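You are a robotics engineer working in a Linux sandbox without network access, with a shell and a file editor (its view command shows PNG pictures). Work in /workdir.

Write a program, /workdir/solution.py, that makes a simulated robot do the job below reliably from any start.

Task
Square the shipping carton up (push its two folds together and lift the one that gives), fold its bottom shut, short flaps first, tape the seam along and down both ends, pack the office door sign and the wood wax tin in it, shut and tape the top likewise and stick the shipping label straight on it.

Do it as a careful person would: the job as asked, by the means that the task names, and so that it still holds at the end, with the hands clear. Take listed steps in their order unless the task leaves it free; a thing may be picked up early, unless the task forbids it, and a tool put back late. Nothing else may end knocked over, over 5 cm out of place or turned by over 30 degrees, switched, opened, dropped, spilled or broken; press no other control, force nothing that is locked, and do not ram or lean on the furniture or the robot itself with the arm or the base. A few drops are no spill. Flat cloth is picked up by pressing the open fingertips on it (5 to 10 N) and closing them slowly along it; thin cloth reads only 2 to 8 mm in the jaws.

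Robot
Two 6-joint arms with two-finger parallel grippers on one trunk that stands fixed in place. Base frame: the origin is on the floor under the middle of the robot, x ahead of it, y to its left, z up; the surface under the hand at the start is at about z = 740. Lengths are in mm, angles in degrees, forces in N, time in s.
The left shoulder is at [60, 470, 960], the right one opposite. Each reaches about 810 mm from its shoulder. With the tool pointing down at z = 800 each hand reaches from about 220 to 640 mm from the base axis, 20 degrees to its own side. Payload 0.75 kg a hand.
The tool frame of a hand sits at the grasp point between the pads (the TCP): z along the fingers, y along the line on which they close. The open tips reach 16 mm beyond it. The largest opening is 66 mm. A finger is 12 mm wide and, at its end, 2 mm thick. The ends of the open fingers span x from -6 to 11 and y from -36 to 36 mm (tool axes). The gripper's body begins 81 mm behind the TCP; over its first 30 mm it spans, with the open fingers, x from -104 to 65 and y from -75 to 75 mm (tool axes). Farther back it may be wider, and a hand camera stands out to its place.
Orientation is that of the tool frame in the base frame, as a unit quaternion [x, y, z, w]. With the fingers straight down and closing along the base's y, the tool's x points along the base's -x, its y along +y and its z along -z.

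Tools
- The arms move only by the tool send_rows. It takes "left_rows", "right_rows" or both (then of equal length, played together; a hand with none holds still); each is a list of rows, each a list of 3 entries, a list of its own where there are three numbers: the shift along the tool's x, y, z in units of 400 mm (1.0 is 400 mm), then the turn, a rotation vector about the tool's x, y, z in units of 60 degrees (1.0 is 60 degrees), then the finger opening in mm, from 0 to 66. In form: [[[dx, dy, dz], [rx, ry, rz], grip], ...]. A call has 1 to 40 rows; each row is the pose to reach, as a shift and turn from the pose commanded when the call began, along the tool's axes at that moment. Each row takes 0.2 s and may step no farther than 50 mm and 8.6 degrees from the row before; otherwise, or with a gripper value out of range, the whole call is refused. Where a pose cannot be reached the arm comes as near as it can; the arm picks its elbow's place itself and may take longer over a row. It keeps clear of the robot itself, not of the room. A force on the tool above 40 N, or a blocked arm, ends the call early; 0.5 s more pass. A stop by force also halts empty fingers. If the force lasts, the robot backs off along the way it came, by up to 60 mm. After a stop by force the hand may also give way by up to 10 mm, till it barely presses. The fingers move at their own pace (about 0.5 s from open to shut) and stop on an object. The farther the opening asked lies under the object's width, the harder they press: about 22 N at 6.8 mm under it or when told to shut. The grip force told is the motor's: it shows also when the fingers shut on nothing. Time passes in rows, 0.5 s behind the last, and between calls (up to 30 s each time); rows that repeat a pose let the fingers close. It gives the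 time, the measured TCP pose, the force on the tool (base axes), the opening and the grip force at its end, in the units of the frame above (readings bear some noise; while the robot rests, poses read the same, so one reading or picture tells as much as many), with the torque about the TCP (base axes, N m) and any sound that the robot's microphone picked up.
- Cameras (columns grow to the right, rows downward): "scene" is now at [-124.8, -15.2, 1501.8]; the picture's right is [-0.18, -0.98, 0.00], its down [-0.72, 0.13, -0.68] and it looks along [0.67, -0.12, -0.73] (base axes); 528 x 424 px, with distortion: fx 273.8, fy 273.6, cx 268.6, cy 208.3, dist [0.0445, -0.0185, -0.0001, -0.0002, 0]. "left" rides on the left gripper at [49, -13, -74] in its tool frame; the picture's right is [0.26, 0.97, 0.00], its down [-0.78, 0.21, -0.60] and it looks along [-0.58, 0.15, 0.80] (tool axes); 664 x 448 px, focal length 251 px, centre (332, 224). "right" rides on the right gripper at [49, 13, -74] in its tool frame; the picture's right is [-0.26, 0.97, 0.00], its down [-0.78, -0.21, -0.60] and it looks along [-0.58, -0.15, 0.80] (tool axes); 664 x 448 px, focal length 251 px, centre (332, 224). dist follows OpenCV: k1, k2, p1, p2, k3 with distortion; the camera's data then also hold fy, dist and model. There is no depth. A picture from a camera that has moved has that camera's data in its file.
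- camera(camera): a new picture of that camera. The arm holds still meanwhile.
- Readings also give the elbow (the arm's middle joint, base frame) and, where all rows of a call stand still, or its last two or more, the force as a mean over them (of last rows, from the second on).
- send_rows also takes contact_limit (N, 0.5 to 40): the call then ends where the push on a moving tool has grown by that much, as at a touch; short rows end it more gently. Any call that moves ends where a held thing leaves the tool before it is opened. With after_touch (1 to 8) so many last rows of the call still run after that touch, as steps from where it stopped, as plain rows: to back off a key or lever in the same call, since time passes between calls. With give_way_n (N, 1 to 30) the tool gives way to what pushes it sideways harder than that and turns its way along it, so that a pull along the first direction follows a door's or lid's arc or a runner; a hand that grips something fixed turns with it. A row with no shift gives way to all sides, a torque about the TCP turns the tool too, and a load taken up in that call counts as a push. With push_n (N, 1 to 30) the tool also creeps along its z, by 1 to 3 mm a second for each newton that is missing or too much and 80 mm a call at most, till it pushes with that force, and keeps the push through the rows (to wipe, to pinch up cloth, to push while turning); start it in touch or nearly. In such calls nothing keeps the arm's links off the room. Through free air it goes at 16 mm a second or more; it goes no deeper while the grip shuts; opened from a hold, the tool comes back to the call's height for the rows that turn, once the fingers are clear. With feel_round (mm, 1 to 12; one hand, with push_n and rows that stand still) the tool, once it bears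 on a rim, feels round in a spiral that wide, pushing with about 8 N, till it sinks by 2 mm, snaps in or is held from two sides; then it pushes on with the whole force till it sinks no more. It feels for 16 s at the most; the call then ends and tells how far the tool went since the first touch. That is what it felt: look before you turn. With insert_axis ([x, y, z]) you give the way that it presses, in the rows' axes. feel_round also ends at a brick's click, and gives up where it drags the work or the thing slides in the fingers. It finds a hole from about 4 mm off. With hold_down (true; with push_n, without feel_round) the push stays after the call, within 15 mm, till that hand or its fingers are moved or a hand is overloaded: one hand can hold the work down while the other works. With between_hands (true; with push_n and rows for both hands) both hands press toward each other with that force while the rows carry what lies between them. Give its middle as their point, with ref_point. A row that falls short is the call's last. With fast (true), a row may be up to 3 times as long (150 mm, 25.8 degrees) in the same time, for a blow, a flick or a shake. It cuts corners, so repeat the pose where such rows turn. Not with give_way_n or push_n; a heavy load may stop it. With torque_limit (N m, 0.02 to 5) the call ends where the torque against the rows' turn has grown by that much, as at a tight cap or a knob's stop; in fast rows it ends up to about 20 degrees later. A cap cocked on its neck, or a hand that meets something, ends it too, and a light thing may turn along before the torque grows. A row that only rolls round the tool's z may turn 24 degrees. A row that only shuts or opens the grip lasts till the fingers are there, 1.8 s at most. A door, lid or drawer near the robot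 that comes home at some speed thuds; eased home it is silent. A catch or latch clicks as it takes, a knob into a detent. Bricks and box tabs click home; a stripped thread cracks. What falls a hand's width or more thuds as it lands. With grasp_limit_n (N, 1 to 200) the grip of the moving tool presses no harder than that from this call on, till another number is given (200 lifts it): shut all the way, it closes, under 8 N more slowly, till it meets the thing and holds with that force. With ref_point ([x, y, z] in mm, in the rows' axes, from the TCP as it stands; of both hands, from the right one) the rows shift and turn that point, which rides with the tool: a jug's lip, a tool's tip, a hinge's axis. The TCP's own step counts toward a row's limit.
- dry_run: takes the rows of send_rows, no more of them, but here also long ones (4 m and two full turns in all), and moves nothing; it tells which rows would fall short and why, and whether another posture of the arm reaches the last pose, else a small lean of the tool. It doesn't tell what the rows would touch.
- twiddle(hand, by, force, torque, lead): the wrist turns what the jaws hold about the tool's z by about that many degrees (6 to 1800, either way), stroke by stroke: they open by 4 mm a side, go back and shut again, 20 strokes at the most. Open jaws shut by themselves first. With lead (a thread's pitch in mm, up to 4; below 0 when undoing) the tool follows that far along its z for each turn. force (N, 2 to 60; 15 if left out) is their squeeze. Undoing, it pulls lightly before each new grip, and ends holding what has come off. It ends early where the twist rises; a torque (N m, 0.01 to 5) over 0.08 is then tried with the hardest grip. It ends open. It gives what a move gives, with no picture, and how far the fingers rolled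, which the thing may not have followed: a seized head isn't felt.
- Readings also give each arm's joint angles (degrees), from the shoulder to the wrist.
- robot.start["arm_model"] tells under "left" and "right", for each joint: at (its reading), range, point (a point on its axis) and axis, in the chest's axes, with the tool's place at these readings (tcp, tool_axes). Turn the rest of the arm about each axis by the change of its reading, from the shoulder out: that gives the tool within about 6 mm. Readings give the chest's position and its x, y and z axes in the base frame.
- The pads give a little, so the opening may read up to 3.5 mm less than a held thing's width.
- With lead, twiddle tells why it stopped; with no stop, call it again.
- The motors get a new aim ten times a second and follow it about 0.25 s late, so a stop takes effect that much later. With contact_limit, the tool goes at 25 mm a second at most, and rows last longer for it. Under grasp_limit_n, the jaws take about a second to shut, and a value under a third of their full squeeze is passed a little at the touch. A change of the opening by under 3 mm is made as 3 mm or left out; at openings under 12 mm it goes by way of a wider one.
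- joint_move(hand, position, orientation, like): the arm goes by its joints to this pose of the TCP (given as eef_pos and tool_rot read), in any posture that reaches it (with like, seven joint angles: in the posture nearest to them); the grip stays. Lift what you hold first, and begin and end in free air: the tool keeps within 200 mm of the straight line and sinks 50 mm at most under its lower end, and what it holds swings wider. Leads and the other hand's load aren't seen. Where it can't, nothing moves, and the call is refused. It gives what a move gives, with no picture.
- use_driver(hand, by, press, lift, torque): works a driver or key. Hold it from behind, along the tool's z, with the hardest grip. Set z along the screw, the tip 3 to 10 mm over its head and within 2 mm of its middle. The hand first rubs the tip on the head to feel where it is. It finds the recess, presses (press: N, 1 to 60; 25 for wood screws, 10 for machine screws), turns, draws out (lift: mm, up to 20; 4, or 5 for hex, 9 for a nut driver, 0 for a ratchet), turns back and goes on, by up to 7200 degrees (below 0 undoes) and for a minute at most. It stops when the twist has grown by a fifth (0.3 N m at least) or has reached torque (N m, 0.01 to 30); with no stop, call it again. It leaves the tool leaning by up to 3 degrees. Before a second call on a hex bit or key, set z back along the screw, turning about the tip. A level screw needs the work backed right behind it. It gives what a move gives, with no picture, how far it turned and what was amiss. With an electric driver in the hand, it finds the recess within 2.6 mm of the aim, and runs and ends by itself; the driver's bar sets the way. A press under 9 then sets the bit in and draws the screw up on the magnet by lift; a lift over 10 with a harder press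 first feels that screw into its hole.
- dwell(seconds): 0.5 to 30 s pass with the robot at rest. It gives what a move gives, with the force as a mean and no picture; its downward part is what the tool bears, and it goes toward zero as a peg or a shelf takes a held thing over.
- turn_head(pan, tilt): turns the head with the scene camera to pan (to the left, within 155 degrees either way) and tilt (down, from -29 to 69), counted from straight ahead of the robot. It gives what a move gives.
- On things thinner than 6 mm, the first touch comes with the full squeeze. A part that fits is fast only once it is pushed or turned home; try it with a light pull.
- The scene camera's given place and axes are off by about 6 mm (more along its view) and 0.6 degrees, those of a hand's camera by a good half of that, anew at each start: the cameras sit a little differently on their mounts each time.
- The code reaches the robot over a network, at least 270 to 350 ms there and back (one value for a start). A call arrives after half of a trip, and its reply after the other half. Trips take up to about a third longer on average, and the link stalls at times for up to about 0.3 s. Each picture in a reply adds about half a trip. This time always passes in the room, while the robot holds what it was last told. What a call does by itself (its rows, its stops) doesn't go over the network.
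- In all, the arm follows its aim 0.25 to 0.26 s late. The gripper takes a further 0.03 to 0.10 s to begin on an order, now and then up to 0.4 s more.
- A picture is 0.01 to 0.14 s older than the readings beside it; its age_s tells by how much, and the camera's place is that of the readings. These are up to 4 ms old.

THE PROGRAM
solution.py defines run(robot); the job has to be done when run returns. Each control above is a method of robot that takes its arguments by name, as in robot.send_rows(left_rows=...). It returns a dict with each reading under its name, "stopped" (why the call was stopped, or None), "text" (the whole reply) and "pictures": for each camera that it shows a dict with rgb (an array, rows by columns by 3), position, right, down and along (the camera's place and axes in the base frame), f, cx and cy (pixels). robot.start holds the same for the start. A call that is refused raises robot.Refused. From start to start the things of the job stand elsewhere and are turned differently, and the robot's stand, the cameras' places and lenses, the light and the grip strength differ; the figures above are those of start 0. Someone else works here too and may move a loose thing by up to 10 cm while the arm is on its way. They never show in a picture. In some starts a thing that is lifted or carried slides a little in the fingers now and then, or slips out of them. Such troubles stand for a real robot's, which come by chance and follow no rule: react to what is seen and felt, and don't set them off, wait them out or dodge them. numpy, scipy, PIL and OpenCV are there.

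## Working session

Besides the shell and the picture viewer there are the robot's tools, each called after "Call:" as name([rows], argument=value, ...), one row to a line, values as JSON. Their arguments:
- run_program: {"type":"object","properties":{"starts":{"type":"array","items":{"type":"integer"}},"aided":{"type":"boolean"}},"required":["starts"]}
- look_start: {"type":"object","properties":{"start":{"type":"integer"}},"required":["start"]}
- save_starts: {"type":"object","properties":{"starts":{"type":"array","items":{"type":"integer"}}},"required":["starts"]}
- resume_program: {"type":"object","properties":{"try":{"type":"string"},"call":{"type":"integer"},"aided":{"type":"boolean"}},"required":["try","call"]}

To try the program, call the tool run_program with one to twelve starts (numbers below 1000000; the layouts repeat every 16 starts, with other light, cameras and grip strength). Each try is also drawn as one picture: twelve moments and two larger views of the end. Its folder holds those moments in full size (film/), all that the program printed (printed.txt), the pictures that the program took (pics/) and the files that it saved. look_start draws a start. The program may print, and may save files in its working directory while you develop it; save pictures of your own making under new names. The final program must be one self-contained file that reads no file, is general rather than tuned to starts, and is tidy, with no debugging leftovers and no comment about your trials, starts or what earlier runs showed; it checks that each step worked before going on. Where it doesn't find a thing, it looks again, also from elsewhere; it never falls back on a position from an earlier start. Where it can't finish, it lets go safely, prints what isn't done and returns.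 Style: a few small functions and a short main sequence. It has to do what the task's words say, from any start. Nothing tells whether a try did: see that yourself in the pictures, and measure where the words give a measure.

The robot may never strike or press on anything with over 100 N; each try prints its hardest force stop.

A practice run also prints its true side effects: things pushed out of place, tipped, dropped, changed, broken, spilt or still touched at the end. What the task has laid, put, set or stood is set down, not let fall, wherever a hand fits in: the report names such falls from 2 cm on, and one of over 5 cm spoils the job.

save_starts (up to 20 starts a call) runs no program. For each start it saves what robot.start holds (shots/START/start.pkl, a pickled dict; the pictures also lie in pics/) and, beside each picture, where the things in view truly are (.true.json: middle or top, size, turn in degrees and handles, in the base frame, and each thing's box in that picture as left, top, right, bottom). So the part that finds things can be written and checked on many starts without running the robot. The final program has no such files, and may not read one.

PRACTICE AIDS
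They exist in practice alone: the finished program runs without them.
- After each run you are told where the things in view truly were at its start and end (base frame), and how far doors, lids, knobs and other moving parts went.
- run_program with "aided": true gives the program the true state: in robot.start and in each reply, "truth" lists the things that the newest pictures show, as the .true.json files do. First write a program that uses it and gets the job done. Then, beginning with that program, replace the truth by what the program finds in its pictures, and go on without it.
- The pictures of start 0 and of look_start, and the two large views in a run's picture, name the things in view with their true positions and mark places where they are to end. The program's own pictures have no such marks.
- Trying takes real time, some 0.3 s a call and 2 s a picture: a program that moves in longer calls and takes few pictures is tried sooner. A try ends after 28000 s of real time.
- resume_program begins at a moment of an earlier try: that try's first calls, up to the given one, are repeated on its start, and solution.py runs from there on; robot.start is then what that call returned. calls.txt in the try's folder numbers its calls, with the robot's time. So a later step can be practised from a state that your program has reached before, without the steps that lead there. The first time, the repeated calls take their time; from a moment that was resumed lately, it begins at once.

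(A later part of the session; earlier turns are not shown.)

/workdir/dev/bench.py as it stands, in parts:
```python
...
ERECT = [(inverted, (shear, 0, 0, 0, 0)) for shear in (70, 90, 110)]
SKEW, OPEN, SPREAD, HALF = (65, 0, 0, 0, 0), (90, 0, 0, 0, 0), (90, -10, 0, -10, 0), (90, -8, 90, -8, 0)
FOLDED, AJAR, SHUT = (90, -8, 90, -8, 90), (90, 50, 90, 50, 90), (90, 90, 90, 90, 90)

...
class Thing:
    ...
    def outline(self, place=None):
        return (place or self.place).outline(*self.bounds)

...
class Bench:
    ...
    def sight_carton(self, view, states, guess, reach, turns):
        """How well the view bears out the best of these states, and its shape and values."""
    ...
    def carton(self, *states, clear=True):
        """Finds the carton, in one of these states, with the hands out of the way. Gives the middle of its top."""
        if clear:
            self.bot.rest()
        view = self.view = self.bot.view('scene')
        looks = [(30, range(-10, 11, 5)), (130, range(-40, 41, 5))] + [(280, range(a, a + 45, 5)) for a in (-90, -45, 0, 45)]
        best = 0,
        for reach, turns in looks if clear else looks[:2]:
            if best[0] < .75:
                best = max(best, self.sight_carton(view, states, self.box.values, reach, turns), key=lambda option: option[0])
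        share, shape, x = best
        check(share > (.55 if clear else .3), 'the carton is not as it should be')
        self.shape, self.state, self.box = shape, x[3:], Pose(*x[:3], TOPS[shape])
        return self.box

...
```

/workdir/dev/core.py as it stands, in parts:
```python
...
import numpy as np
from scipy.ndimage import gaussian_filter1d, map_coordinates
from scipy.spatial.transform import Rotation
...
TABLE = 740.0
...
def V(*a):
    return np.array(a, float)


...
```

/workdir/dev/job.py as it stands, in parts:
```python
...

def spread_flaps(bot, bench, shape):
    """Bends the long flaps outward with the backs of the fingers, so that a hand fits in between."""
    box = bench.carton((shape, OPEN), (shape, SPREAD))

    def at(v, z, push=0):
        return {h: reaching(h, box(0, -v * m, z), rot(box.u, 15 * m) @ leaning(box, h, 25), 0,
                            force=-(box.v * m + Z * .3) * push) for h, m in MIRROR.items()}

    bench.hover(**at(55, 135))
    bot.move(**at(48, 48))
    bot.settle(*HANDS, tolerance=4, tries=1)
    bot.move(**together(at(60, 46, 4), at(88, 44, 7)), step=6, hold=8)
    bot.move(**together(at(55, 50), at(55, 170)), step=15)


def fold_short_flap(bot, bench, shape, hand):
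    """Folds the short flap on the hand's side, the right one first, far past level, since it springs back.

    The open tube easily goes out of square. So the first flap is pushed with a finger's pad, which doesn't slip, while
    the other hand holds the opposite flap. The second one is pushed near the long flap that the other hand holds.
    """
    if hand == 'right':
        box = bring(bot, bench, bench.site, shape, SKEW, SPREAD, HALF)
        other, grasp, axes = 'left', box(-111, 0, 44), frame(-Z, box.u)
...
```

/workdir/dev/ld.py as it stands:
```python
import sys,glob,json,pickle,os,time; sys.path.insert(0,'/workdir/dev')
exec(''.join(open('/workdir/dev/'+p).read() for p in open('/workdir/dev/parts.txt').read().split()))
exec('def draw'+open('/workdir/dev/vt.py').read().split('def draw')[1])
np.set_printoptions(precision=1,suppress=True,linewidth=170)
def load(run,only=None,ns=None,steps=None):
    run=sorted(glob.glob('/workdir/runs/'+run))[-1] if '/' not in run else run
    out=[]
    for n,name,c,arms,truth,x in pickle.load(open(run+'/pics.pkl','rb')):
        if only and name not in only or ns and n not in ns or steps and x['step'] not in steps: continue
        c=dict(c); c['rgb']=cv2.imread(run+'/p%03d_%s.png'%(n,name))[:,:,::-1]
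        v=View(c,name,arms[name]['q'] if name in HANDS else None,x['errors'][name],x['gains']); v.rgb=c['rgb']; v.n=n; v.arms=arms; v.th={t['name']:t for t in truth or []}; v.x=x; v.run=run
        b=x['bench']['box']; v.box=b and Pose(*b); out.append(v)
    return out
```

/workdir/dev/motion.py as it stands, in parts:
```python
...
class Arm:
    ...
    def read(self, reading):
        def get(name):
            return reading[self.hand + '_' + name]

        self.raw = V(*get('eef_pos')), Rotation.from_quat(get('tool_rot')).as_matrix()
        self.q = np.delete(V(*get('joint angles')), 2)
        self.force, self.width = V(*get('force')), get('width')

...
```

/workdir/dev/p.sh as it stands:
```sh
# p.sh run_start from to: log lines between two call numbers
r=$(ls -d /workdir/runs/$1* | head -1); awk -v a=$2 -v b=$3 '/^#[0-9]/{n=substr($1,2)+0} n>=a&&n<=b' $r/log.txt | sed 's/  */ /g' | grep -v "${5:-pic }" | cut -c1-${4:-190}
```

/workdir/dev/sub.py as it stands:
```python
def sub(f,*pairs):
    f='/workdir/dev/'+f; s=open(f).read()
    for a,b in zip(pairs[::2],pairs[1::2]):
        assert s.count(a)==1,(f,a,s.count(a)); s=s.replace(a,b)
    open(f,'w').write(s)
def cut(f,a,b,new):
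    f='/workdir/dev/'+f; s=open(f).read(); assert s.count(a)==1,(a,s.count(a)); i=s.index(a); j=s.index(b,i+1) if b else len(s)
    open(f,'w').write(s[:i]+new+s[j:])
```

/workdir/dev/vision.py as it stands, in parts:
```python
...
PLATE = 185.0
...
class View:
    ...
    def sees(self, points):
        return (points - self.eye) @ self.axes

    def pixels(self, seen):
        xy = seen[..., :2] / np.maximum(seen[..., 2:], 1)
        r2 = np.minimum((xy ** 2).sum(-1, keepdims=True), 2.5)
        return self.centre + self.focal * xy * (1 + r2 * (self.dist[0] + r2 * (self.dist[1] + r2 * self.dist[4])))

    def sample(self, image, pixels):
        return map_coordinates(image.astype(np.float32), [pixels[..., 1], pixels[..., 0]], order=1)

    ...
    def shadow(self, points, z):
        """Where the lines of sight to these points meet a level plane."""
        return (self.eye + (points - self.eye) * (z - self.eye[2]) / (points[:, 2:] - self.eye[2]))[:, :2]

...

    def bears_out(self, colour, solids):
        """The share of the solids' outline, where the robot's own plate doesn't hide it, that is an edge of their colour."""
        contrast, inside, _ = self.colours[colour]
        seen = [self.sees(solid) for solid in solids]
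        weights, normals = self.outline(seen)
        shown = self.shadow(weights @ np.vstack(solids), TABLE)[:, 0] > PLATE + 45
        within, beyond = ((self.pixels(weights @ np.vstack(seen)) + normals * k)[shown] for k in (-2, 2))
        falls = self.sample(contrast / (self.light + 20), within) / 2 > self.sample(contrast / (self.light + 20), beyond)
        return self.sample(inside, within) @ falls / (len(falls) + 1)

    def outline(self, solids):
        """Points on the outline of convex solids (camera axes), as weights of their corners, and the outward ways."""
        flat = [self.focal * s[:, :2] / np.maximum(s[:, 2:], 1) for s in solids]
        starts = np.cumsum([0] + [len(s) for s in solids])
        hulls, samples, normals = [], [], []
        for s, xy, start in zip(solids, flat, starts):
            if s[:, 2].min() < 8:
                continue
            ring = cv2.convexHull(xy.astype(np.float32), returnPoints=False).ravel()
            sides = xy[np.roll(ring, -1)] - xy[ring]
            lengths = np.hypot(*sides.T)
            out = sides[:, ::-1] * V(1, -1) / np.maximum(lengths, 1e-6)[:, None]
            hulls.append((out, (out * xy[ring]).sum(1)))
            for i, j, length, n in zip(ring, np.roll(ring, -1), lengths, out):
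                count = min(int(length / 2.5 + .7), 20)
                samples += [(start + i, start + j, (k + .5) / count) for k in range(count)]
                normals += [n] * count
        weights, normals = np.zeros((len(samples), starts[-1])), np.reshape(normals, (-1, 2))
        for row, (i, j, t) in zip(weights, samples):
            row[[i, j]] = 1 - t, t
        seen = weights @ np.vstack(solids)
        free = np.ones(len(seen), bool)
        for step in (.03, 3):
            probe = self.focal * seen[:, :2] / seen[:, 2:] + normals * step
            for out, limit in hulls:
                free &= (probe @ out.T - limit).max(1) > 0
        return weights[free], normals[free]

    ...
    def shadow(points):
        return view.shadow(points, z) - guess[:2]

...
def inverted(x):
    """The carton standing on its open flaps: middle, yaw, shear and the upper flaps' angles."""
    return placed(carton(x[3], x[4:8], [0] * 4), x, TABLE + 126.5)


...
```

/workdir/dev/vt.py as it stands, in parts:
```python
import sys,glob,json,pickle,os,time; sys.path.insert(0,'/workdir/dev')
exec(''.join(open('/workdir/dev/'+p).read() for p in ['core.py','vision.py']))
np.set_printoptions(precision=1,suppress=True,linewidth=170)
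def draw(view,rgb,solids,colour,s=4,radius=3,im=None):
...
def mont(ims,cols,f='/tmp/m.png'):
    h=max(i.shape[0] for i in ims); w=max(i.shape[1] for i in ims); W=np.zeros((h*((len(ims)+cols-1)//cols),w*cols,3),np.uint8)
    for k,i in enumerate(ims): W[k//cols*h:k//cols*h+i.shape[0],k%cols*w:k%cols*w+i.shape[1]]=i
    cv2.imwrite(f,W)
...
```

```bash
cd /workdir; sh dev/p.sh 087_start3 150 200 180 "pic \|carton L" | sed 's/fold_short_flap//; s/spread_flaps/sp/' | awk 'NR<8 || /depth|CARTON|TROUB/ || !/ L.* R/'
```

```text
#150 352s sp L[306 201 1060] e[-1 3 -10] F[-1 2 -2] w0 R[338 -152 1062] e[2 -5 -8] F[-3 -3 -2] w0 Bbf=-2 C[388 -25 866] y155 t90 fbf=-2 ftf=1 lw=88 rbf=2
#151 359s sp L[376 -32 1056] e[2 3 -14] F[-4 7 -3] w0 R[338 -152 1063] e[2 -5 -7] F[-2 -1 -1] w0 Bbf=-2 C[388 -25 866] y155 t90 fbf=-2 ftf=1 lw=88 rbf=2
#153 361s sp L[371 -41 973] e[1 0 -10] F[2 -4 2] w0 R[343 -143 983] e[4 -2 0] F[1 0 3] w0 Bbf=-2 C[389 -23 866] y154 t90 fbf=-2 ftf=1 lw=88 rbf=2
#154 362s sp L[371 -41 972] e[0 0 -11] F[3 -3 1] w0 R[341 -141 980] e[2 0 -3] F[3 2 4] w0 Bbf=-2 C[389 -24 867] y154 t90 fbf=-2 ftf=1 lw=88 rbf=2
#155 367s sp L[387 -2 964] e[-20 -15 -9] F[1 -10 1] w0 R[314 -175 965] e[-8 10 -8] F[4 7 0] w0 Bbf=-30 C[380 -23 866] y144 t90 fbf=-33 ftf=1 lw=101 rbf=2
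#156 370s sp L[375 -34 1100] e[2 0 -5] F[-4 7 -4] w0 R[334 -147 1094] e[-2 0 -11] F[-2 -2 -2] w0 Bbf=-13 C[392 -27 866] y143 t90 fbf=-15 ftf=1 lw=97 rbf=1
=== 6 fold the first short bottom flap #156 370s
 CARTON inverted 0.83 [355 -91 -37 96 -14 -2 -15 2] err [9 -3 0] Bbf=-13 C[392 -27 866] y143 t90 lw=97
#166 398s  L[263 -24 958] e[-3 0 -7] F[2 -7 1] w2 Bbf=-13 C[398 -33 866] y142 t90 fbf=-15 ftf=1 lw=90
#167 406s  R[408 -131 936] e[-1 1 5] F[4 3 3] w0 Bbf=-13 Btf=2 C[400 -29 866] y144 t90 fbf=-15 lbf=85 lw=89 rbf=1
#168 409s  R[419 -138 896] e[-11 12 15] F[-2 2 3] w0 Bbf=-13 Btf=2 C[401 -29 867] y144 t90 fbf=-15 lbf=142 lw=88
 depth 42.99228300660968
#170 422s  R[434 -149 1075] e[-3 4 6] F[-3 -1 -1] w0 Bbf=-13 Btf=1 C[402 -29 867] y144 t90 fbf=-15 lbf=87 lw=88
#171 424s  L[263 -22 960] e[-2 2 -5] F[0 0 -1] w41 Bbf=-13 Btf=1 C[401 -28 866] y144 t90 fbf=-15 lbf=87 lw=88
#172 425s  L[265 -25 1053] e[-1 -1 -12] F[0 1 -2] w41 Bbf=-13 Btf=1 C[401 -28 866] y144 t90 fbf=-15 lbf=87 lw=88
 CARTON inverted 0.84 [355 -86 -35 87 -13 90 -15 2] err [-1 4 1] Bbf=-13 C[401 -28 866] y144 t90 lbf=87 lw=88
=== 7 fold the second short bottom flap #175 433s
 CARTON inverted 0.84 [355 -86 -35 87 -14 90 -15 2] err [-1 4 1] Bbf=-13 C[401 -28 866] y144 t90 lbf=87 lw=88
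#182 451s  L[216 -42 978] e[0 0 -10] F[2 -6 1] w0 Bbf=-13 Btf=1 fbf=-15 lbf=87 lw=88
#184 454s  R[362 -197 962] e[-1 -1 -3] F[-1 -1 1] w2 Bbf=-10 Btf=1 fbf=-15 lbf=87 lw=88
#185 459s  L[289 -47 944] e[-10 -1 13] F[-4 4 4] w0 Bbf=-10 fbf=-15 ftf=2 lbf=87 lw=88 rbf=69
#186 462s  L[282 -36 895] e[3 4 16] F[3 -3 4] w0 Bbf=-10 fbf=-15 lbf=87 lw=92 rbf=138
 depth 44.24556186834798
#188 475s  L[246 -61 1061] e[2 0 -8] F[-1 1 -2] w0 Bbf=-10 fbf=-15 lbf=87 lw=92 rbf=92
#189 477s  R[359 -193 963] e[-4 2 -2] F[0 -1 0] w41 Bbf=-10 fbf=-15 lbf=87 lw=92 rbf=84
#190 478s  R[380 -225 1045] e[-2 4 -13] F[1 0 -2] w41 Bbf=-10 fbf=-15 lbf=87 lw=92 rbf=84
 CARTON inverted 0.67 [343 -80 -35 90 -9 90 -15 90] err [1 2 0] Bbf=-10 C[386 -20 866] y145 t90 lbf=87 lw=92
 CARTON inverted 0.67 [343 -80 -35 90 -9 90 -15 90] err [1 2 0] Bbf=-10 C[386 -20 866] y145 t90 lbf=87 lw=92
 CARTON inverted 0.44 [333 -39 -123 85 -8 90 6 90] err [-9 43 -88] Bbf=-10 C[386 -20 866] y145 t90 lbf=87 lw=92
 CARTON inverted 0.67 [343 -80 -35 90 -9 90 -15 90] err [1 2 0] Bbf=-10 C[386 -20 866] y145 t90 lbf=87 lw=92
 CARTON inverted 0.67 [343 -80 -35 90 -9 90 -15 90] err [1 2 0] Bbf=-10 C[386 -20 866] y145 t90 lbf=87 lw=92
 CARTON inverted 0.56 [299 -89 -124 89 -8 90 5 -14] err [-43 -7 -89] Bbf=-10 C[386 -20 866] y145 t90 lbf=87 lw=92
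=== end 8 #194 492s
```

```bash
cd /workdir/dev; python3 - <<'E'
from sub import sub,cut
sub('bench.py',"(90, -10, 0, -10, 0), (90, -8, 90, -8, 0)","(90, -14, 0, -14, 0), (90, -14, 90, -14, 0)","(90, -8, 90, -8, 90)","(90, -11, 90, -14, 90)")
E
cat > a.py <<'E'
from ld import *
ims=[]
vs=load('087_start3',['scene']); print([v.n for v in vs])
for v,x in ((vs[-1],(343,-80,-35,90,-9,90,-15,90)),(vs[-3],(355,-86,-35,87,-13,90,-15,2))):
    S=inverted(V(*x)); im=draw(v,v.rgb,S,'card',520); ims.append(im)
    contrast,inside,_=v.colours['card']
    seen=[v.sees(s) for s in S]; w,n=v.outline(seen); P=v.pixels(w@np.vstack(seen))
    wi,be=P-2*n,P+2*n
    falls=v.sample(contrast/(v.light+20),wi)/2>v.sample(contrast/(v.light+20),be); ins=v.sample(inside,wi)
    a=(P.min(0)-10).astype(int); s=520/max((P.max(0)+10).astype(int)-a)
    for p,f,i in zip(P,falls,ins):
        if not f or i<.5: cv2.circle(im,tuple(((p-a+.5)*s).astype(int).tolist()),3,(0,0,255) if not f else (255,0,0),-1)
mont(ims,2)
E
python3 a.py
```

```text
[149, 152, 159, 162, 175, 176, 180, 194]
```

View /tmp/m.png

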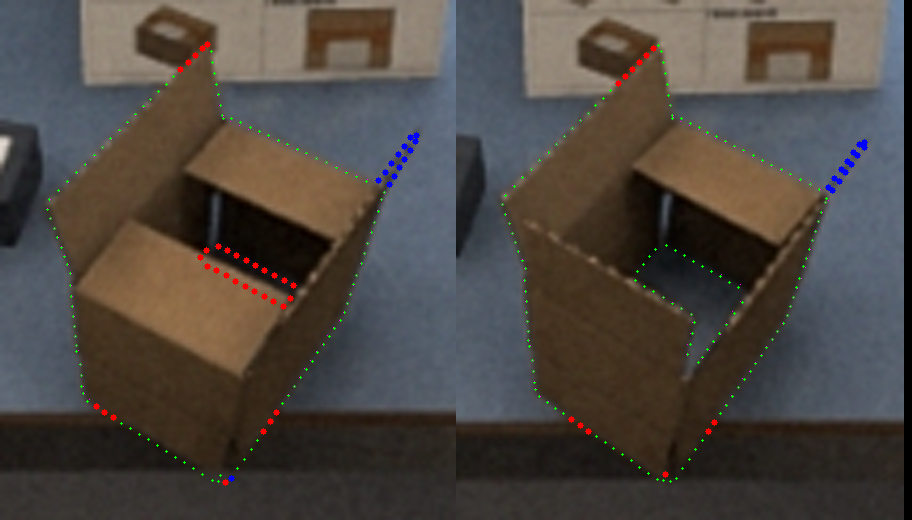

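```bash
cd /workdir/dev; python3 - <<'E'
from sub import sub,cut
sub('bench.py',"""                best = max(best, self.sight_carton(view, states, self.box.values, reach, turns), key=lambda option: option[0])
""","""                seen = self.sight_carton(view, states, self.box.values, reach, turns)
                best = seen if seen[0] > best[0] + .08 else best
""","(.55 if clear else .3)","(.5 if clear else .3)")
E
cd ..; sh dev/p.sh 081_start3 238 330 170 "pic \|carton L\|lay_tape\|SIGHT" | sed 's/ lbf=[0-9]*//; s/ rbf=[0-9]*//; s/ t9[01]//; s/ lw=\(8[89]\|9[012]\)//; s/ [Bf]tf=-\?[0-9]\b//g' | head -70
```

```text
 CARTON inverted 0.72 [341 -80 -32 90 -9 90 -9 84] err [1 2 1] Bbf=-11 C[382 -17 866] y147
 CARTON inverted 0.72 [341 -80 -32 90 -9 90 -9 84] err [1 2 1] Bbf=-11 C[382 -17 866] y147
 CARTON inverted 0.36 [313 -40 -122 89 -8 90 -5 90] err [-27 42 -89] Bbf=-11 C[382 -17 866] y147
 CARTON inverted 0.72 [341 -80 -32 90 -9 90 -9 84] err [1 2 1] Bbf=-11 C[382 -17 866] y147
 CARTON inverted 0.72 [341 -80 -32 90 -9 90 -9 84] err [1 2 1] Bbf=-11 C[382 -17 866] y147
 CARTON inverted 0.51 [296 -90 -123 90 -8 90 4 -9] err [-44 -8 -90] Bbf=-11 C[382 -17 866] y147
=== 8 shut and tape the bottom #238 608s
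 CARTON inverted 0.71 [341 -80 -32 91 90 90 90 90] err [1 2 1] Bbf=-11 C[382 -17 866] y147
 CARTON inverted 0.71 [341 -80 -32 91 90 90 90 90] err [1 2 1] Bbf=-11 C[382 -17 866] y147
 CARTON inverted 0.59 [384 -75 -120 94 90 90 90 90] err [44 7 -87] Bbf=-11 C[382 -17 866] y147
 CARTON inverted 0.71 [341 -80 -32 91 90 90 90 90] err [1 2 1] Bbf=-11 C[382 -17 866] y147
 CARTON inverted 0.71 [341 -80 -32 91 90 90 90 90] err [1 2 1] Bbf=-11 C[382 -17 866] y147
 CARTON inverted 0.59 [383 -75 -120 94 90 90 90 90] err [43 7 -87] Bbf=-11 C[382 -17 866] y147
#240 618s swivel L[280 74 994] e[0 5 -10] F[-2 3 -1] w66 R[392 -244 999] e[-2 -5 -8] F[-3 -1 -1] w66 Bbf=-11 C[382 -17 866] y147 fbf=-9
#241 619s swivel L[280 74 994] e[0 5 -10] F[-1 3 -1] w66 R[399 -233 997] e[-1 -4 -7] F[-4 -1 -1] w66 Bbf=-11 C[382 -17 866] y147 fbf=-9
#243 621s swivel L[285 60 865] e[2 6 -4] F[1 0 1] w66 R[404 -216 883] e[7 -2 14] F[-1 -4 17] w66 Bbf=-25 Btf=-16 C[398 -4 866] y147 fbf=-6
#244 622s swivel L[281 57 864] e[-3 3 -5] F[-2 6 1] w66 R[396 -217 865] e[-1 -3 -4] F[1 -3 10] w66 Bbf=-15 C[401 -4 866] y146 fbf=-5 lw=87
#245 624s swivel L[282 56 866] e[-2 2 -4] F[-5 8 -1] w66 R[396 -218 866] e[-1 -4 -4] F[0 -5 10] w66 Bbf=-14 C[401 -6 868] y146 fbf=-5 lw=87
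#246 628s swivel L[368 -7 863] e[32 20 -2] F[-6 24 4] w66 R[383 -267 859] e[5 -13 -6] F[3 -14 11] w66 Bbf=25 Btf=17 C[445 -108 866] y116 fbf=-3 lw=87 rb
#247 631s swivel L[334 19 988] e[-3 -10 -16] F[0 0 -2] w66 R[367 -303 987] e[-9 6 -18] F[0 1 -2] w66 Bbf=6 C[428 -91 866] y126 fbf=-6
 CARTON inverted 0.86 [367 -132 -53 87 4 90 -5 90] err [1 5 1] Bbf=6 C[428 -91 866] y126
 TAPED 0.0 [0 0 0 -1 -2 7 0 -34 -33 -26 -1 1 -1 -2 -13 1 1 0 -1 -1 -1] mid [99 99 99 99 99 99]
#250 644s shut_long_flaps L[340 215 1053] e[-2 4 -9] F[-2 2 -1] w0 R[262 -241 1050] e[0 -5 -5] F[-2 -1 -1] w0 Bbf=6 C[428 -91 866] y126 fbf=-6
#251 650s shut_long_flaps L[448 -14 1042] e[1 3 -13] F[-4 5 -2] w0 R[265 -210 1048] e[-1 -3 -6] F[-3 -1 0] w0 Bbf=6 C[428 -91 866] y126 fbf=-6 lw=
#252 652s shut_long_flaps L[468 -56 1038] e[2 2 -16] F[-4 6 -2] w0 R[265 -210 1048] e[0 -3 -6] F[-2 0 -1] w0 Bbf=6 C[428 -91 866] y126 fbf=-6 lw=8
#254 655s shut_long_flaps L[472 -55 962] e[1 2 -14] F[-5 8 -2] w0 R[260 -207 978] e[-1 -1 1] F[0 -1 1] w0 Bbf=6 C[428 -91 866] y126 fbf=-6 r
#255 656s shut_long_flaps L[473 -57 962] e[2 0 -13] F[0 0 -1] w0 Bbf=6 C[428 -91 866] y126 fbf=-6
#256 657s shut_long_flaps L[470 -58 964] e[-1 -1 -12] F[5 -6 0] w0 Bbf=6 C[428 -91 866] y126 fbf=-6
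#257 658s shut_long_flaps L[469 -57 971] e[-1 0 -4] F[2 -4 0] w0 Bbf=6 C[428 -91 866] y126 fbf=-6
#258 666s shut_long_flaps L[361 -106 940] e[8 5 21] F[2 1 4] w0 R[361 -153 933] e[-8 7 11] F[-5 -3 18] w0 Bbf=90 C[420 -74 866] y133 fbf=81 
#259 669s shut_long_flaps L[335 -78 951] e[9 4 12] F[4 -4 3] w44 Bbf=90 C[422 -73 866] y133 fbf=65
#260 670s shut_long_flaps L[326 -82 949] e[0 0 10] F[2 1 2] w44 Bbf=90 C[422 -73 866] y133 fbf=71
#261 671s shut_long_flaps L[324 -83 947] e[-2 -1 8] F[3 0 4] w44 Bbf=90 C[422 -73 866] y133 fbf=73
#262 674s shut_long_flaps L[320 -81 929] e[-1 -8 31] F[1 0 17] w44 Bbf=90 C[422 -73 866] y133 fbf=90
#263 676s shut_long_flaps R[399 -228 1036] e[-4 1 -18] F[0 0 -2] w0 Bbf=90 C[418 -76 866] y133 fbf=90
#264 680s shut_long_flaps R[231 -488 1069] e[1 2 -1] F[1 0 2] w0 Bbf=90 C[418 -76 866] y133 fbf=90
 CARTON inverted 0.74 [362 -128 -46 92 90 90 90 90] err [0 1 1] Bbf=90 C[418 -76 866] y133 fbf=90
 CARTON inverted 0.74 [362 -128 -46 92 90 90 90 90] err [0 1 1] Bbf=90 C[418 -76 866] y133 fbf=90
#267 686s close_in R[364 -548 945] e[-4 3 -6] F[-2 1 0] w60 Bbf=90 C[418 -77 866] y133 fbf=90
#268 690s close_in R[454 -589 867] e[-5 1 -6] F[-4 1 0] w60 Bbf=90 C[418 -77 866] y133 fbf=90
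#270 692s take_gun R[457 -589 798] e[0 -2 -3] F[0 0 2] w60 Bbf=90 C[418 -77 866] y133 fbf=90
#271 694s take_gun R[456 -587 796] e[-1 1 -5] F[1 -2 -1] w60 Bbf=90 C[418 -77 866] y133 fbf=90
#272 695s take_gun R[455 -587 796] e[-3 1 -5] F[2 -2 -2] w60 Bbf=90 C[418 -77 866] y133 fbf=90
#273 696s take_gun R[455 -587 799] e[-3 1 -2] F[0 1 -3] w60 Bbf=90 C[418 -77 866] y133 fbf=90
#274 697s take_gun R[457 -586 770] e[-1 2 7] F[-1 1 2] w60 Bbf=90 C[417 -77 866] y133 fbf=90
#275 699s take_gun R[458 -587 770] e[1 1 7] F[0 1 2] w22 Bbf=90 C[417 -77 866] y133 fbf=90
#276 702s take_gun R[454 -583 898] e[4 0 12] F[-1 1 0] w0 STOP row 10 (right hand): the held thing left the tool; the comm Bbf=88 C[417 -77 866] y133 fbf=89 lbf
*** TROUBLE stopped in row 10 (right hand): the held thing left the tool; the commanded pose is now the measured one
#277 704s back_off L[314 -86 932] e[-11 -5 9] F[-3 2 4] w44 Bbf=87 C[417 -78 866] y133 fbf=88
#278 707s back_off L[293 -77 1021] e[-7 -3 -9] F[0 0 -2] w44 Bbf=53 C[406 -64 866] y140 fbf=53
#279 708s back_off R[454 -583 898] e[4 0 12] F[1 0 1] w30 Bbf=53 C[406 -64 866] y140 fbf=53
#280 711s back_off R[441 -587 1033] e[2 1 3] F[0 -1 -2] w30 Bbf=53 C[406 -64 866] y140 fbf=53
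#283 720s withdraw L[267 154 1038] e[-1 -4 -8] F[1 -4 1] w44 R[325 -536 1048] e[-1 -2 -5] F[2 -2 1] w30 Bbf=53 C[406 -64 866] y140 fbf=53
#284 726s withdraw L[244 391 1066] e[0 -1 -1] F[1 -2 2] w44 R[230 -491 1068] e[0 -1 -2] F[2 0 0] w30 Bbf=53 C[406 -64 866] y140
#285 727s withdraw L[239 429 1068] e[-1 -1 -2] F[0 0 3] w44 R[230 -491 1067] e[0 -1 -3] F[1 0 0] w30 Bbf=53 C[406 -64 866] y140
 CARTON inverted 0.94 [360 -122 -39 91 51 90 53 90] err [1 2 1] Bbf=53 C[406 -64 866] y140
#287 733s swivel L[321 37 1052] e[3 4 -12] F[-2 5 -2] w66 R[401 -283 1057] e[-1 -6 -8] F[-3 -2 -1] w66 Bbf=53 C[406 -64 866] y140 fbf=53
#289 736s swivel L[322 19 922] e[2 1 -7] F[1 -1 2] w66 R[400 -266 927] e[0 -4 -2] F[0 0 1] w66 Bbf=53 C[406 -64 866] y140 fbf=53
#290 737s swivel L[319 18 919] e[-1 0 -10] F[2 -4 0] w66 R[399 -262 926] e[-1 0 -3] F[-2 -1 -1] w66 Bbf=53 C[406 -64 866] y140 fbf=53
#291 738s swivel L[317 20 922] e[-2 2 -7] F[2 -2 -1] w66 Bbf=53 C[406 -64 866] y140 fbf=53
#292 741s swivel L[329 -26 929] e[-7 1 5] F[-3 5 0] w66 R[375 -249 916] e[-3 4 -8] F[4 2 -1] w66 Bbf=53 C[402 -76 866] y139 fbf=53
#293 744s swivel L[335 26 1057] e[-3 -3 -8] F[-1 0 -2] w66 R[375 -304 1051] e[-2 6 -13] F[0 1 -2] w66 Bbf=53 C[404 -72 866] y129 fbf=53
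 CARTON inverted 0.92 [345 -119 -50 90 50 90 53 90] err [1 2 1] Bbf=53 C[404 -72 866] y129 fbf=53
 TAPED 0.0 [-3 1 1 1 0 0 2 0 -9 -7 2 2 2 1 -11 2 0 0 1 -1 0] mid [99 99 99 99 99 99]
#296 758s shut_long_flaps L[328 223 1054] e[-3 5 -8] F[-3 3 -1] w0 R[245 -232 1049] e[0 -4 -7] F[-2 -2 -2] w0 Bbf=53 C[404 -72 866] y129 fbf=53 lw=
#297 764s shut_long_flaps L[425 3 1041] e[0 4 -14] F[-3 4 -1] w0 R[247 -202 1048] e[1 -3 -6] F[-2 -1 0] w0 Bbf=53 C[404 -72 866] y129 fbf=53 
#298 766s shut_long_flaps L[443 -36 1038] e[2 4 -16] F[-1 5 -1] w0 R[248 -201 1048] e[1 -3 -6] F[-2 -1 -1] w0 Bbf=53 C[404 -72 866] y129 fbf=53 lw=
#300 768s shut_long_flaps L[447 -37 962] e[0 3 -15] F[-5 7 -2] w0 R[243 -199 975] e[1 -1 -2] F[0 0 2] w0 Bbf=53 C[404 -72 866] y129 fbf=53 rb
#301 769s shut_long_flaps L[448 -39 971] e[1 1 -6] F[-5 7 -1] w0 Bbf=53 C[404 -72 866] y129 fbf=53
#302 770s shut_long_flaps L[448 -41 972] e[1 -1 -5] F[-1 3 0] w0 Bbf=53 C[404 -72 866] y129 fbf=53
```

```bash
cd /workdir; sh dev/p.sh 081_start3 303 330 170 "pic \|carton L\|lay_tape\|SIGHT\|back_off\|withdraw" | sed 's/ lbf=[0-9]*//; s/ rbf=[0-9]*//; s/ t9[01]//; s/ lw=\(8[89]\|9[012]\)//; s/ [Bf]tf=-\?[0-9]\b//g; s/shut_long_flaps/slf/' | head -20; echo; sh dev/p.sh 081_start13 224 300 170 "pic \|carton L\|lay_tape\|SIGHT\|withdraw" | sed 's/ lbf=[0-9]*//; s/ rbf=[0-9]*//; s/ t9[01]//; s/ lw=\(8[89]\|9[012]\)//; s/ [Bf]tf=-\?[0-9]\b//g; s/shut_long_flaps/slf/' | awk '!(/CARTON/ && seen[$0]++)' | head -60
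```

```text
#303 778s slf L[338 -98 929] e[7 0 10] F[2 -1 5] w0 R[343 -144 933] e[-6 3 11] F[-5 -6 19] w0 Bbf=90 C[405 -58 866] y131 fbf=90 
#304 781s slf L[303 -73 934] e[1 -3 -6] F[0 -6 0] w44 Bbf=90 C[409 -54 865] y130 fbf=42 ftf=11
#305 782s slf L[302 -70 939] e[0 1 0] F[2 -6 -1] w44 Bbf=90 C[409 -54 865] y130 fbf=42 ftf=11
#306 785s slf L[297 -67 929] e[-1 -7 30] F[1 -1 12] w43 Bbf=90 C[409 -54 865] y130 fbf=43 ftf=11
#307 787s slf R[385 -214 1035] e[-1 0 -19] F[0 0 -3] w0 Bbf=90 C[406 -56 866] y130 fbf=43
#308 790s slf R[230 -488 1069] e[0 2 -1] F[1 0 2] w0 Bbf=90 C[406 -56 866] y130 fbf=43
 CARTON inverted 0.74 [347 -105 -48 92 90 90 90 90] err [-1 1 2] Bbf=90 C[406 -56 866] y130 fbf=43
 CARTON inverted 0.74 [347 -105 -48 92 90 90 90 90] err [-1 1 2] Bbf=90 C[406 -56 866] y130 fbf=43
*** TROUBLE the long flaps are not shut
*** FAILED
=== end 8 #316 812s

 CARTON inverted 0.74 [403 -88 -31 90 -13 90 -7 90] err [5 -2 -1] Bbf=-9 C[437 -20 866] y150
 CARTON inverted 0.31 [456 -81 -126 96 -8 90 -9 90] err [58 5 84] Bbf=-9 C[437 -20 866] y150
 CARTON inverted 0.76 [402 -88 -31 90 -13 90 -7 90] err [4 -2 -1] Bbf=-9 C[437 -20 866] y150
=== 8 shut and tape the bottom #224 555s
 CARTON inverted 0.76 [402 -88 -30 90 -13 90 -8 90] err [4 -2 0] Bbf=-9 C[437 -20 866] y150
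#226 562s swivel L[340 63 1054] e[1 4 -10] F[-3 3 -2] w66 R[446 -261 1056] e[-1 -4 -9] F[-3 -1 -2] w66 Bbf=-9 C[437 -20 866] y150 fbf=-8
#227 564s swivel L[340 62 1055] e[1 3 -9] F[-2 3 -1] w66 R[466 -239 1054] e[0 -4 -10] F[-4 -2 -2] w66 Bbf=-9 C[437 -20 866] y150 fbf=-8
#229 566s swivel L[342 47 926] e[0 2 -3] F[0 0 2] w66 R[462 -223 926] e[0 -3 -3] F[1 0 2] w66 Bbf=-9 C[437 -20 866] y150 fbf=-8
#230 568s swivel R[461 -220 926] e[-1 0 -3] F[0 -1 1] w66 Bbf=-9 C[437 -20 866] y150 fbf=-8
#231 569s swivel L[342 47 926] e[0 2 -3] F[-1 3 0] w66 Bbf=-9 C[437 -20 866] y150 fbf=-8
#232 574s swivel L[400 -53 919] e[2 3 -5] F[-4 9 3] w66 R[419 -284 920] e[0 3 -5] F[4 1 3] w66 Bbf=-9 C[471 -118 866] y130 fbf=-4 lw=87
#233 577s swivel L[405 -4 1039] e[0 -4 -24] F[2 -3 -1] w66 R[410 -338 1053] e[-2 4 -12] F[-1 0 -2] w66 Bbf=-9 C[469 -108 866] y129 fbf=-8 rbf
 CARTON inverted 0.84 [414 -157 -51 89 -10 90 -6 90] err [4 0 0] Bbf=-9 C[469 -108 866] y129
 TAPED 0.0 [-1 0 -1 1 1 9 -25 -28 -30 -3 0 0 1 0 1 1 1 1 0 0 0] mid [99 99 99 99 99 99]
#236 591s slf L[361 204 1054] e[-2 4 -8] F[-2 2 0] w0 R[314 -239 1047] e[0 -4 -7] F[-2 -1 -1] w0 Bbf=-9 C[469 -108 866] y129 fbf=-8 lw=
#237 598s slf L[489 -34 1037] e[0 4 -16] F[-4 5 -2] w0 R[314 -238 1048] e[0 -3 -6] F[-2 -1 0] w0 Bbf=-9 C[469 -108 866] y129 fbf=-8 lw=
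#238 600s slf L[510 -77 1035] e[0 2 -17] F[-5 6 -2] w0 R[314 -238 1048] e[0 -3 -6] F[-2 -1 0] w0 Bbf=-9 C[469 -108 866] y129 fbf=-8 lw=
#240 602s slf L[516 -72 958] e[2 6 -15] F[-4 4 0] w0 R[310 -235 974] e[1 -1 -3] F[1 0 1] w0 Bbf=-9 C[469 -108 866] y129 fbf=-8 rb
#241 603s slf L[515 -80 967] e[1 -2 -6] F[2 -1 1] w0 Bbf=-9 C[469 -108 866] y129 fbf=-8
#242 604s slf L[513 -79 963] e[-1 -2 -10] F[5 -5 0] w0 Bbf=-9 C[469 -108 866] y129 fbf=-8
#243 605s slf L[512 -80 964] e[-2 -2 -9] F[6 -8 1] w0 Bbf=-9 C[469 -108 866] y129 fbf=-8
#244 613s slf L[421 -124 946] e[23 14 27] F[-3 18 9] w0 R[410 -179 945] e[-6 6 23] F[-11 -8 27] w0 Bbf=20 C[485 -45 867] y147 fbf=23 l
#245 616s slf L[411 -85 940] e[39 23 1] F[11 -3 1] w43 Bbf=21 Btf=-12 C[486 -41 866] y150 fbf=19
#246 618s slf L[410 -87 940] e[38 21 0] F[12 1 3] w42 Bbf=20 Btf=-13 C[485 -40 866] y150 fbf=20
#247 619s slf L[406 -91 940] e[35 18 1] F[4 16 -5] w42 Bbf=19 Btf=-15 C[482 -38 867] y152 fbf=20
#248 621s slf L[406 -92 940] e[40 7 46] F[8 5 19] w42 Bbf=18 Btf=-16 C[481 -38 866] y152 fbf=20
#249 623s slf R[454 -255 1036] e[2 -1 -18] F[0 0 -1] w0 Bbf=-3 C[427 -251 745] y173 t2 fbf=17
#250 627s slf R[232 -488 1069] e[2 2 -1] F[1 0 1] w0 Bbf=-2 C[431 -253 742] y174 t0 fbf=17
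 CARTON inverted 0.16 [402 -238 -72 92 90 90 90 90] err [-34 -30 -66] Bbf=-2 C[431 -253 742] y174 t0 fbf=17
 CARTON inverted 0.33 [386 -255 -93 87 90 90 90 90] err [-50 -47 -87] Bbf=-2 C[431 -253 742] y174 t0 fbf=17
*** TROUBLE the carton has slid out of the reach of the gun
#252 629s back_off L[345 -120 907] e[-21 -20 13] F[0 1 1] w44 Bbf=-1 C[431 -253 742] y174 t0 fbf=17
#253 632s back_off L[314 -127 1040] e[-18 -19 10] F[-3 8 -3] w44 C[431 -253 742] y174 t0 fbf=17
#254 634s back_off R[230 -489 1069] e[0 1 -1] F[2 1 0] w30 C[431 -253 742] y174 t0 fbf=17
#255 636s back_off R[219 -488 1111] e[-2 1 -6] F[0 0 -3] w30 C[431 -253 742] y174 t0 fbf=17
 CARTON inverted 0.41 [375 -244 -87 90 62 90 50 90] err [-61 -36 -81] C[431 -253 742] y174 t0
 CARTON inverted 0.31 [348 -223 10 91 -6 90 -9 90] err [-88 -15 16] C[431 -253 742] y174 t0
 CARTON inverted 0.40 [375 -244 -87 90 62 90 50 90] err [-61 -36 -81] C[431 -253 742] y174 t0
 CARTON inverted 0.45 [424 -294 -6 89 90 90 90 90] err [-12 -86 0] C[431 -253 742] y174 t0
*** TROUBLE the carton is not as it should be
#260 654s back_off L[239 428 1069] e[-1 -2 -1] F[2 -1 2] w44 C[431 -253 742] y174 t0
#261 656s back_off L[227 429 1111] e[-2 0 -6] F[0 1 -2] w44 C[431 -253 742] y174 t0
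#262 658s back_off R[228 -490 1068] e[-2 0 -2] F[0 -1 1] w30 C[431 -253 742] y174 t0
#263 660s back_off R[216 -490 1111] e[-2 0 -6] F[0 0 -2] w30 C[431 -253 742] y174 t0
*** FAILED
=== end 8 #264 661s
```

```bash
cd /workdir/dev; head -22 core.py; python3 - <<'E'
from sub import sub,cut
cut('vision.py',"    def bears_out","    def outline",'''    def bears_out(self, colour, solids):
        """The share of the solids' outline that is an edge of their colour.

        Gaps, slivers and what the robot's own plate hides don't count.
        """
        contrast, inside, _ = self.colours[colour]
        seen, body = [self.sees(solid) for solid in solids], np.zeros(inside.shape, np.uint8)
        for solid in seen:
            cv2.fillConvexPoly(body, cv2.convexHull(self.pixels(solid).round().astype(np.int32)), 1)
        weights, normals = self.outline(seen)
        within, beyond = (self.pixels(weights @ np.vstack(seen)) + normals * k for k in (-2, 2))
        body = binary_fill_holes(body)
        counts = (self.sample(body, within * 1.5 - beyond / 2) > .9) & (self.sample(body, beyond) < .5)
        counts &= self.shadow(weights @ np.vstack(solids), TABLE)[:, 0] > PLATE + 45
        falls = self.sample(contrast / (self.light + 20), within) / 2 > self.sample(contrast / (self.light + 20), beyond)
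        return self.sample(inside, within) @ (falls & counts) / (counts.sum() + 1)

''')
sub('core.py',"from scipy.ndimage import ","from scipy.ndimage import binary_fill_holes, ")
E
cat > a.py <<'E'
from ld import *
import re
class B(Bench):
    def __init__(s): pass
b=B()
ST=[(90,a,90,c,90) for a in (-12,20,50) for c in (-12,20,50)]+[SHUT]
for run in sorted(glob.glob('/workdir/runs/08[01]_*')):
    log=open(run+'/log.txt').read().splitlines(); ns={}
    for i,l in enumerate(log[:-1]):
        m=re.match(r'#(\d+) pic scene',l)
        if m and 'CARTON' in log[i+1]: ns[int(m.group(1))]=log[i+1]
    for v in load(run,['scene'],list(ns),[8,16]):
        if v.arms['left']['aim'][0][1]<400: continue
        shape=inverted if v.x['step']==8 else upright; k='bottom' if v.x['step']==8 else 'top'
        t=[v.th.get('shipping carton %s %s flap'%(w,k),{}).get('now',np.nan) for w in ('back','front')]
        t0=time.time(); r=[b.sight_carton(v,[(shape,s)],v.box.values,30,range(-10,11,5)) for s in ST]
        r.sort(key=lambda o:-o[0]); best=r[0]; other=[o for o in r if abs(o[2][[4,6]]-best[2][[4,6]]).max()>15]
        print(run[-11:],v.n,'true',V(*t),'%.2f'%best[0],best[2][[4,6]],'next %.2f'%other[0][0],other[0][2][[4,6]],'%.1fs'%(time.time()-t0))
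E
python3 a.py | sed 's/  */ /g'
```

```text
import cv2
import numpy as np
from scipy.ndimage import gaussian_filter1d, map_coordinates
from scipy.spatial.transform import Rotation

HANDS = ('left', 'right')
X, Y, Z = np.eye(3)
TABLE = 740.0
TIP = 16.0


class Trouble(Exception):
    """A step did not work."""


def check(condition, complaint):
    if not condition:
        raise Trouble(complaint)


# ---------------------------------------------------------------- geometry

/080_start0 232 true [-7.3 nan] 0.97 [-7.4 -7.7] next 0.94 [77. -7.5] 0.8s
/080_start0 241 true [-7.4 nan] 0.93 [-8. -5.7] next 0.84 [19.6 -5.2] 0.8s
/080_start0 317 true [90.2 nan] 0.92 [90. 90.] next 0.90 [-11.9 27.9] 0.8s
080_start13 212 true [-7. nan] 0.83 [-8.6 -7.1] next 0.75 [19.6 -7.3] 0.8s
080_start13 221 true [-7. nan] 0.90 [-8.7 -5.5] next 0.79 [50. -5.6] 0.8s
080_start13 243 true [51.8 22.7] 0.34 [71.1 51. ] next 0.27 [20. 51.9] 0.8s
080_start13 253 true [51.3 22.7] 0.88 [51.1 22.2] next 0.86 [50.9 49.8] 0.8s
080_start13 262 true [51.2 22.4] 0.90 [49.9 22.5] next 0.77 [-12. 21.7] 0.8s
080_start15 184 true [-7.2 nan] 0.97 [-7.1 -6.3] next 0.97 [81.6 -6.3] 0.8s
080_start15 194 true [-6.8 nan] 0.91 [-7.1 -5.4] next 0.83 [20. -5.5] 0.8s
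080_start15 270 true [90.2 90.3] 0.92 [90. 90.] next 0.88 [73.5 51.5] 0.8s
080_start15 399 true [ nan -6.7] 0.97 [-6.6 -4.9] next 0.97 [76.3 -5. ] 0.7s
080_start15 408 true [nan -7.] 0.94 [-6.7 -6.7] next 0.86 [19.6 -6.6] 0.8s
080_start15 482 true [ nan 90.4] 0.95 [90. 90.] next 0.94 [75.7 25.7] 0.8s
/080_start8 217 true [-7.4 nan] 0.93 [-6.8 -7.5] next 0.85 [57.9 -7.8] 0.8s
/080_start8 227 true [-6.8 nan] 0.90 [78. -6.9] next 0.89 [-8.3 -7.2] 0.8s
/080_start8 301 true [90.1 nan] 0.94 [90. 90.] next 0.91 [-12.8 26.3] 0.8s
/080_start8 452 true [ nan -7.4] 0.91 [-6.7 -6.2] next 0.91 [71.1 -6.5] 0.7s
/080_start8 461 true [ nan -4.7] 0.93 [-5.1 -9.7] next 0.91 [72.8 -9.4] 0.8s
/080_start8 534 true [ nan 90.4] 0.90 [90. 87.4] next 0.89 [72.2 81.8] 0.8s
/081_start1 195 true [-8.2 nan] 0.91 [-8.3 -5.9] next 0.88 [70. -6.8] 0.8s
/081_start1 204 true [-8.1 nan] 0.93 [77. -5.7] next 0.92 [-8.7 -5.4] 0.8s
/081_start1 281 true [90.2 nan] 0.97 [90. 90.] next 0.96 [76.2 28.4] 0.8s
/081_start1 446 true [ nan -9.4] 0.98 [-12.1 -6.1] next 0.98 [70.7 -6.2] 0.8s
/081_start1 454 true [ nan -9.6] 0.97 [-12.1 -9.4] next 0.96 [73.1 -9.4] 0.8s
/081_start1 463 true [ nan -9.4] 0.97 [-9.1 -6.2] next 0.94 [73.5 -6.4] 0.8s
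/081_start1 539 true [ nan 90.3] 0.96 [90. 87.5] next 0.95 [72.4 24. ] 0.8s
081_start13 225 true [-8.9 nan] 0.85 [-12.9 -6.9] next 0.78 [50. -7.6] 0.8s
081_start13 235 true [-8.8 nan] 0.92 [-9.8 -6.4] next 0.79 [50. -6.6] 0.8s
081_start13 259 true [-0.7 nan] 0.42 [61.8 50. ] next 0.42 [61.7 20.1] 0.8s
/081_start3 239 true [-10.6 nan] 0.90 [-11.7 -8.9] next 0.85 [60.9 -8.5] 0.8s
/081_start3 249 true [6.2 nan] 0.92 [ 3.6 -3.4] next 0.80 [50. -3.2] 0.8s
/081_start3 286 true [53.3 nan] 0.96 [51.2 52.9] next 0.91 [50.9 26.8] 0.8s
/081_start3 295 true [52.6 53. ] 0.94 [50.4 52.7] next 0.87 [90. 90.] 0.8s
/081_start5 206 true [-8.8 nan] 0.87 [76.7 -6.9] next 0.87 [-8.7 -7.1] 0.8s
/081_start5 215 true [-9.8 nan] 0.88 [-10.3 -6.4] next 0.87 [77.7 -5.9] 0.8s
/081_start5 290 true [90.1 nan] 0.84 [90. 90.] next 0.83 [65.8 71.5] 0.8s
/081_start5 296 true [90.1 nan] 0.85 [-8.9 78.7] next 0.84 [90. 90.] 0.8s
/081_start5 304 true [90.1 90.3] 0.89 [76.3 27.5] next 0.87 [90. 90.] 0.8s
/081_start7 189 true [-8.3 nan] 0.97 [79. -6.] next 0.96 [-11.2 -6.1] 0.8s
/081_start7 199 true [-8.3 nan] 0.92 [-14.2 -3.9] next 0.90 [77.8 -4.6] 0.7s
/081_start7 275 true [90.2 nan] 0.92 [75.3 25.4] next 0.92 [90. 90.] 0.8s
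/081_start7 427 true [ nan -8.8] 0.95 [-9.3 -6.1] next 0.95 [72.9 -6.1] 0.8s
/081_start7 437 true [ nan -8.7] 0.97 [75.3 -8.3] next 0.95 [-11.9 -8.6] 0.8s
/081_start7 514 true [ nan 90.4] 0.92 [71. 20.] next 0.91 [90. 90.] 0.8s
```

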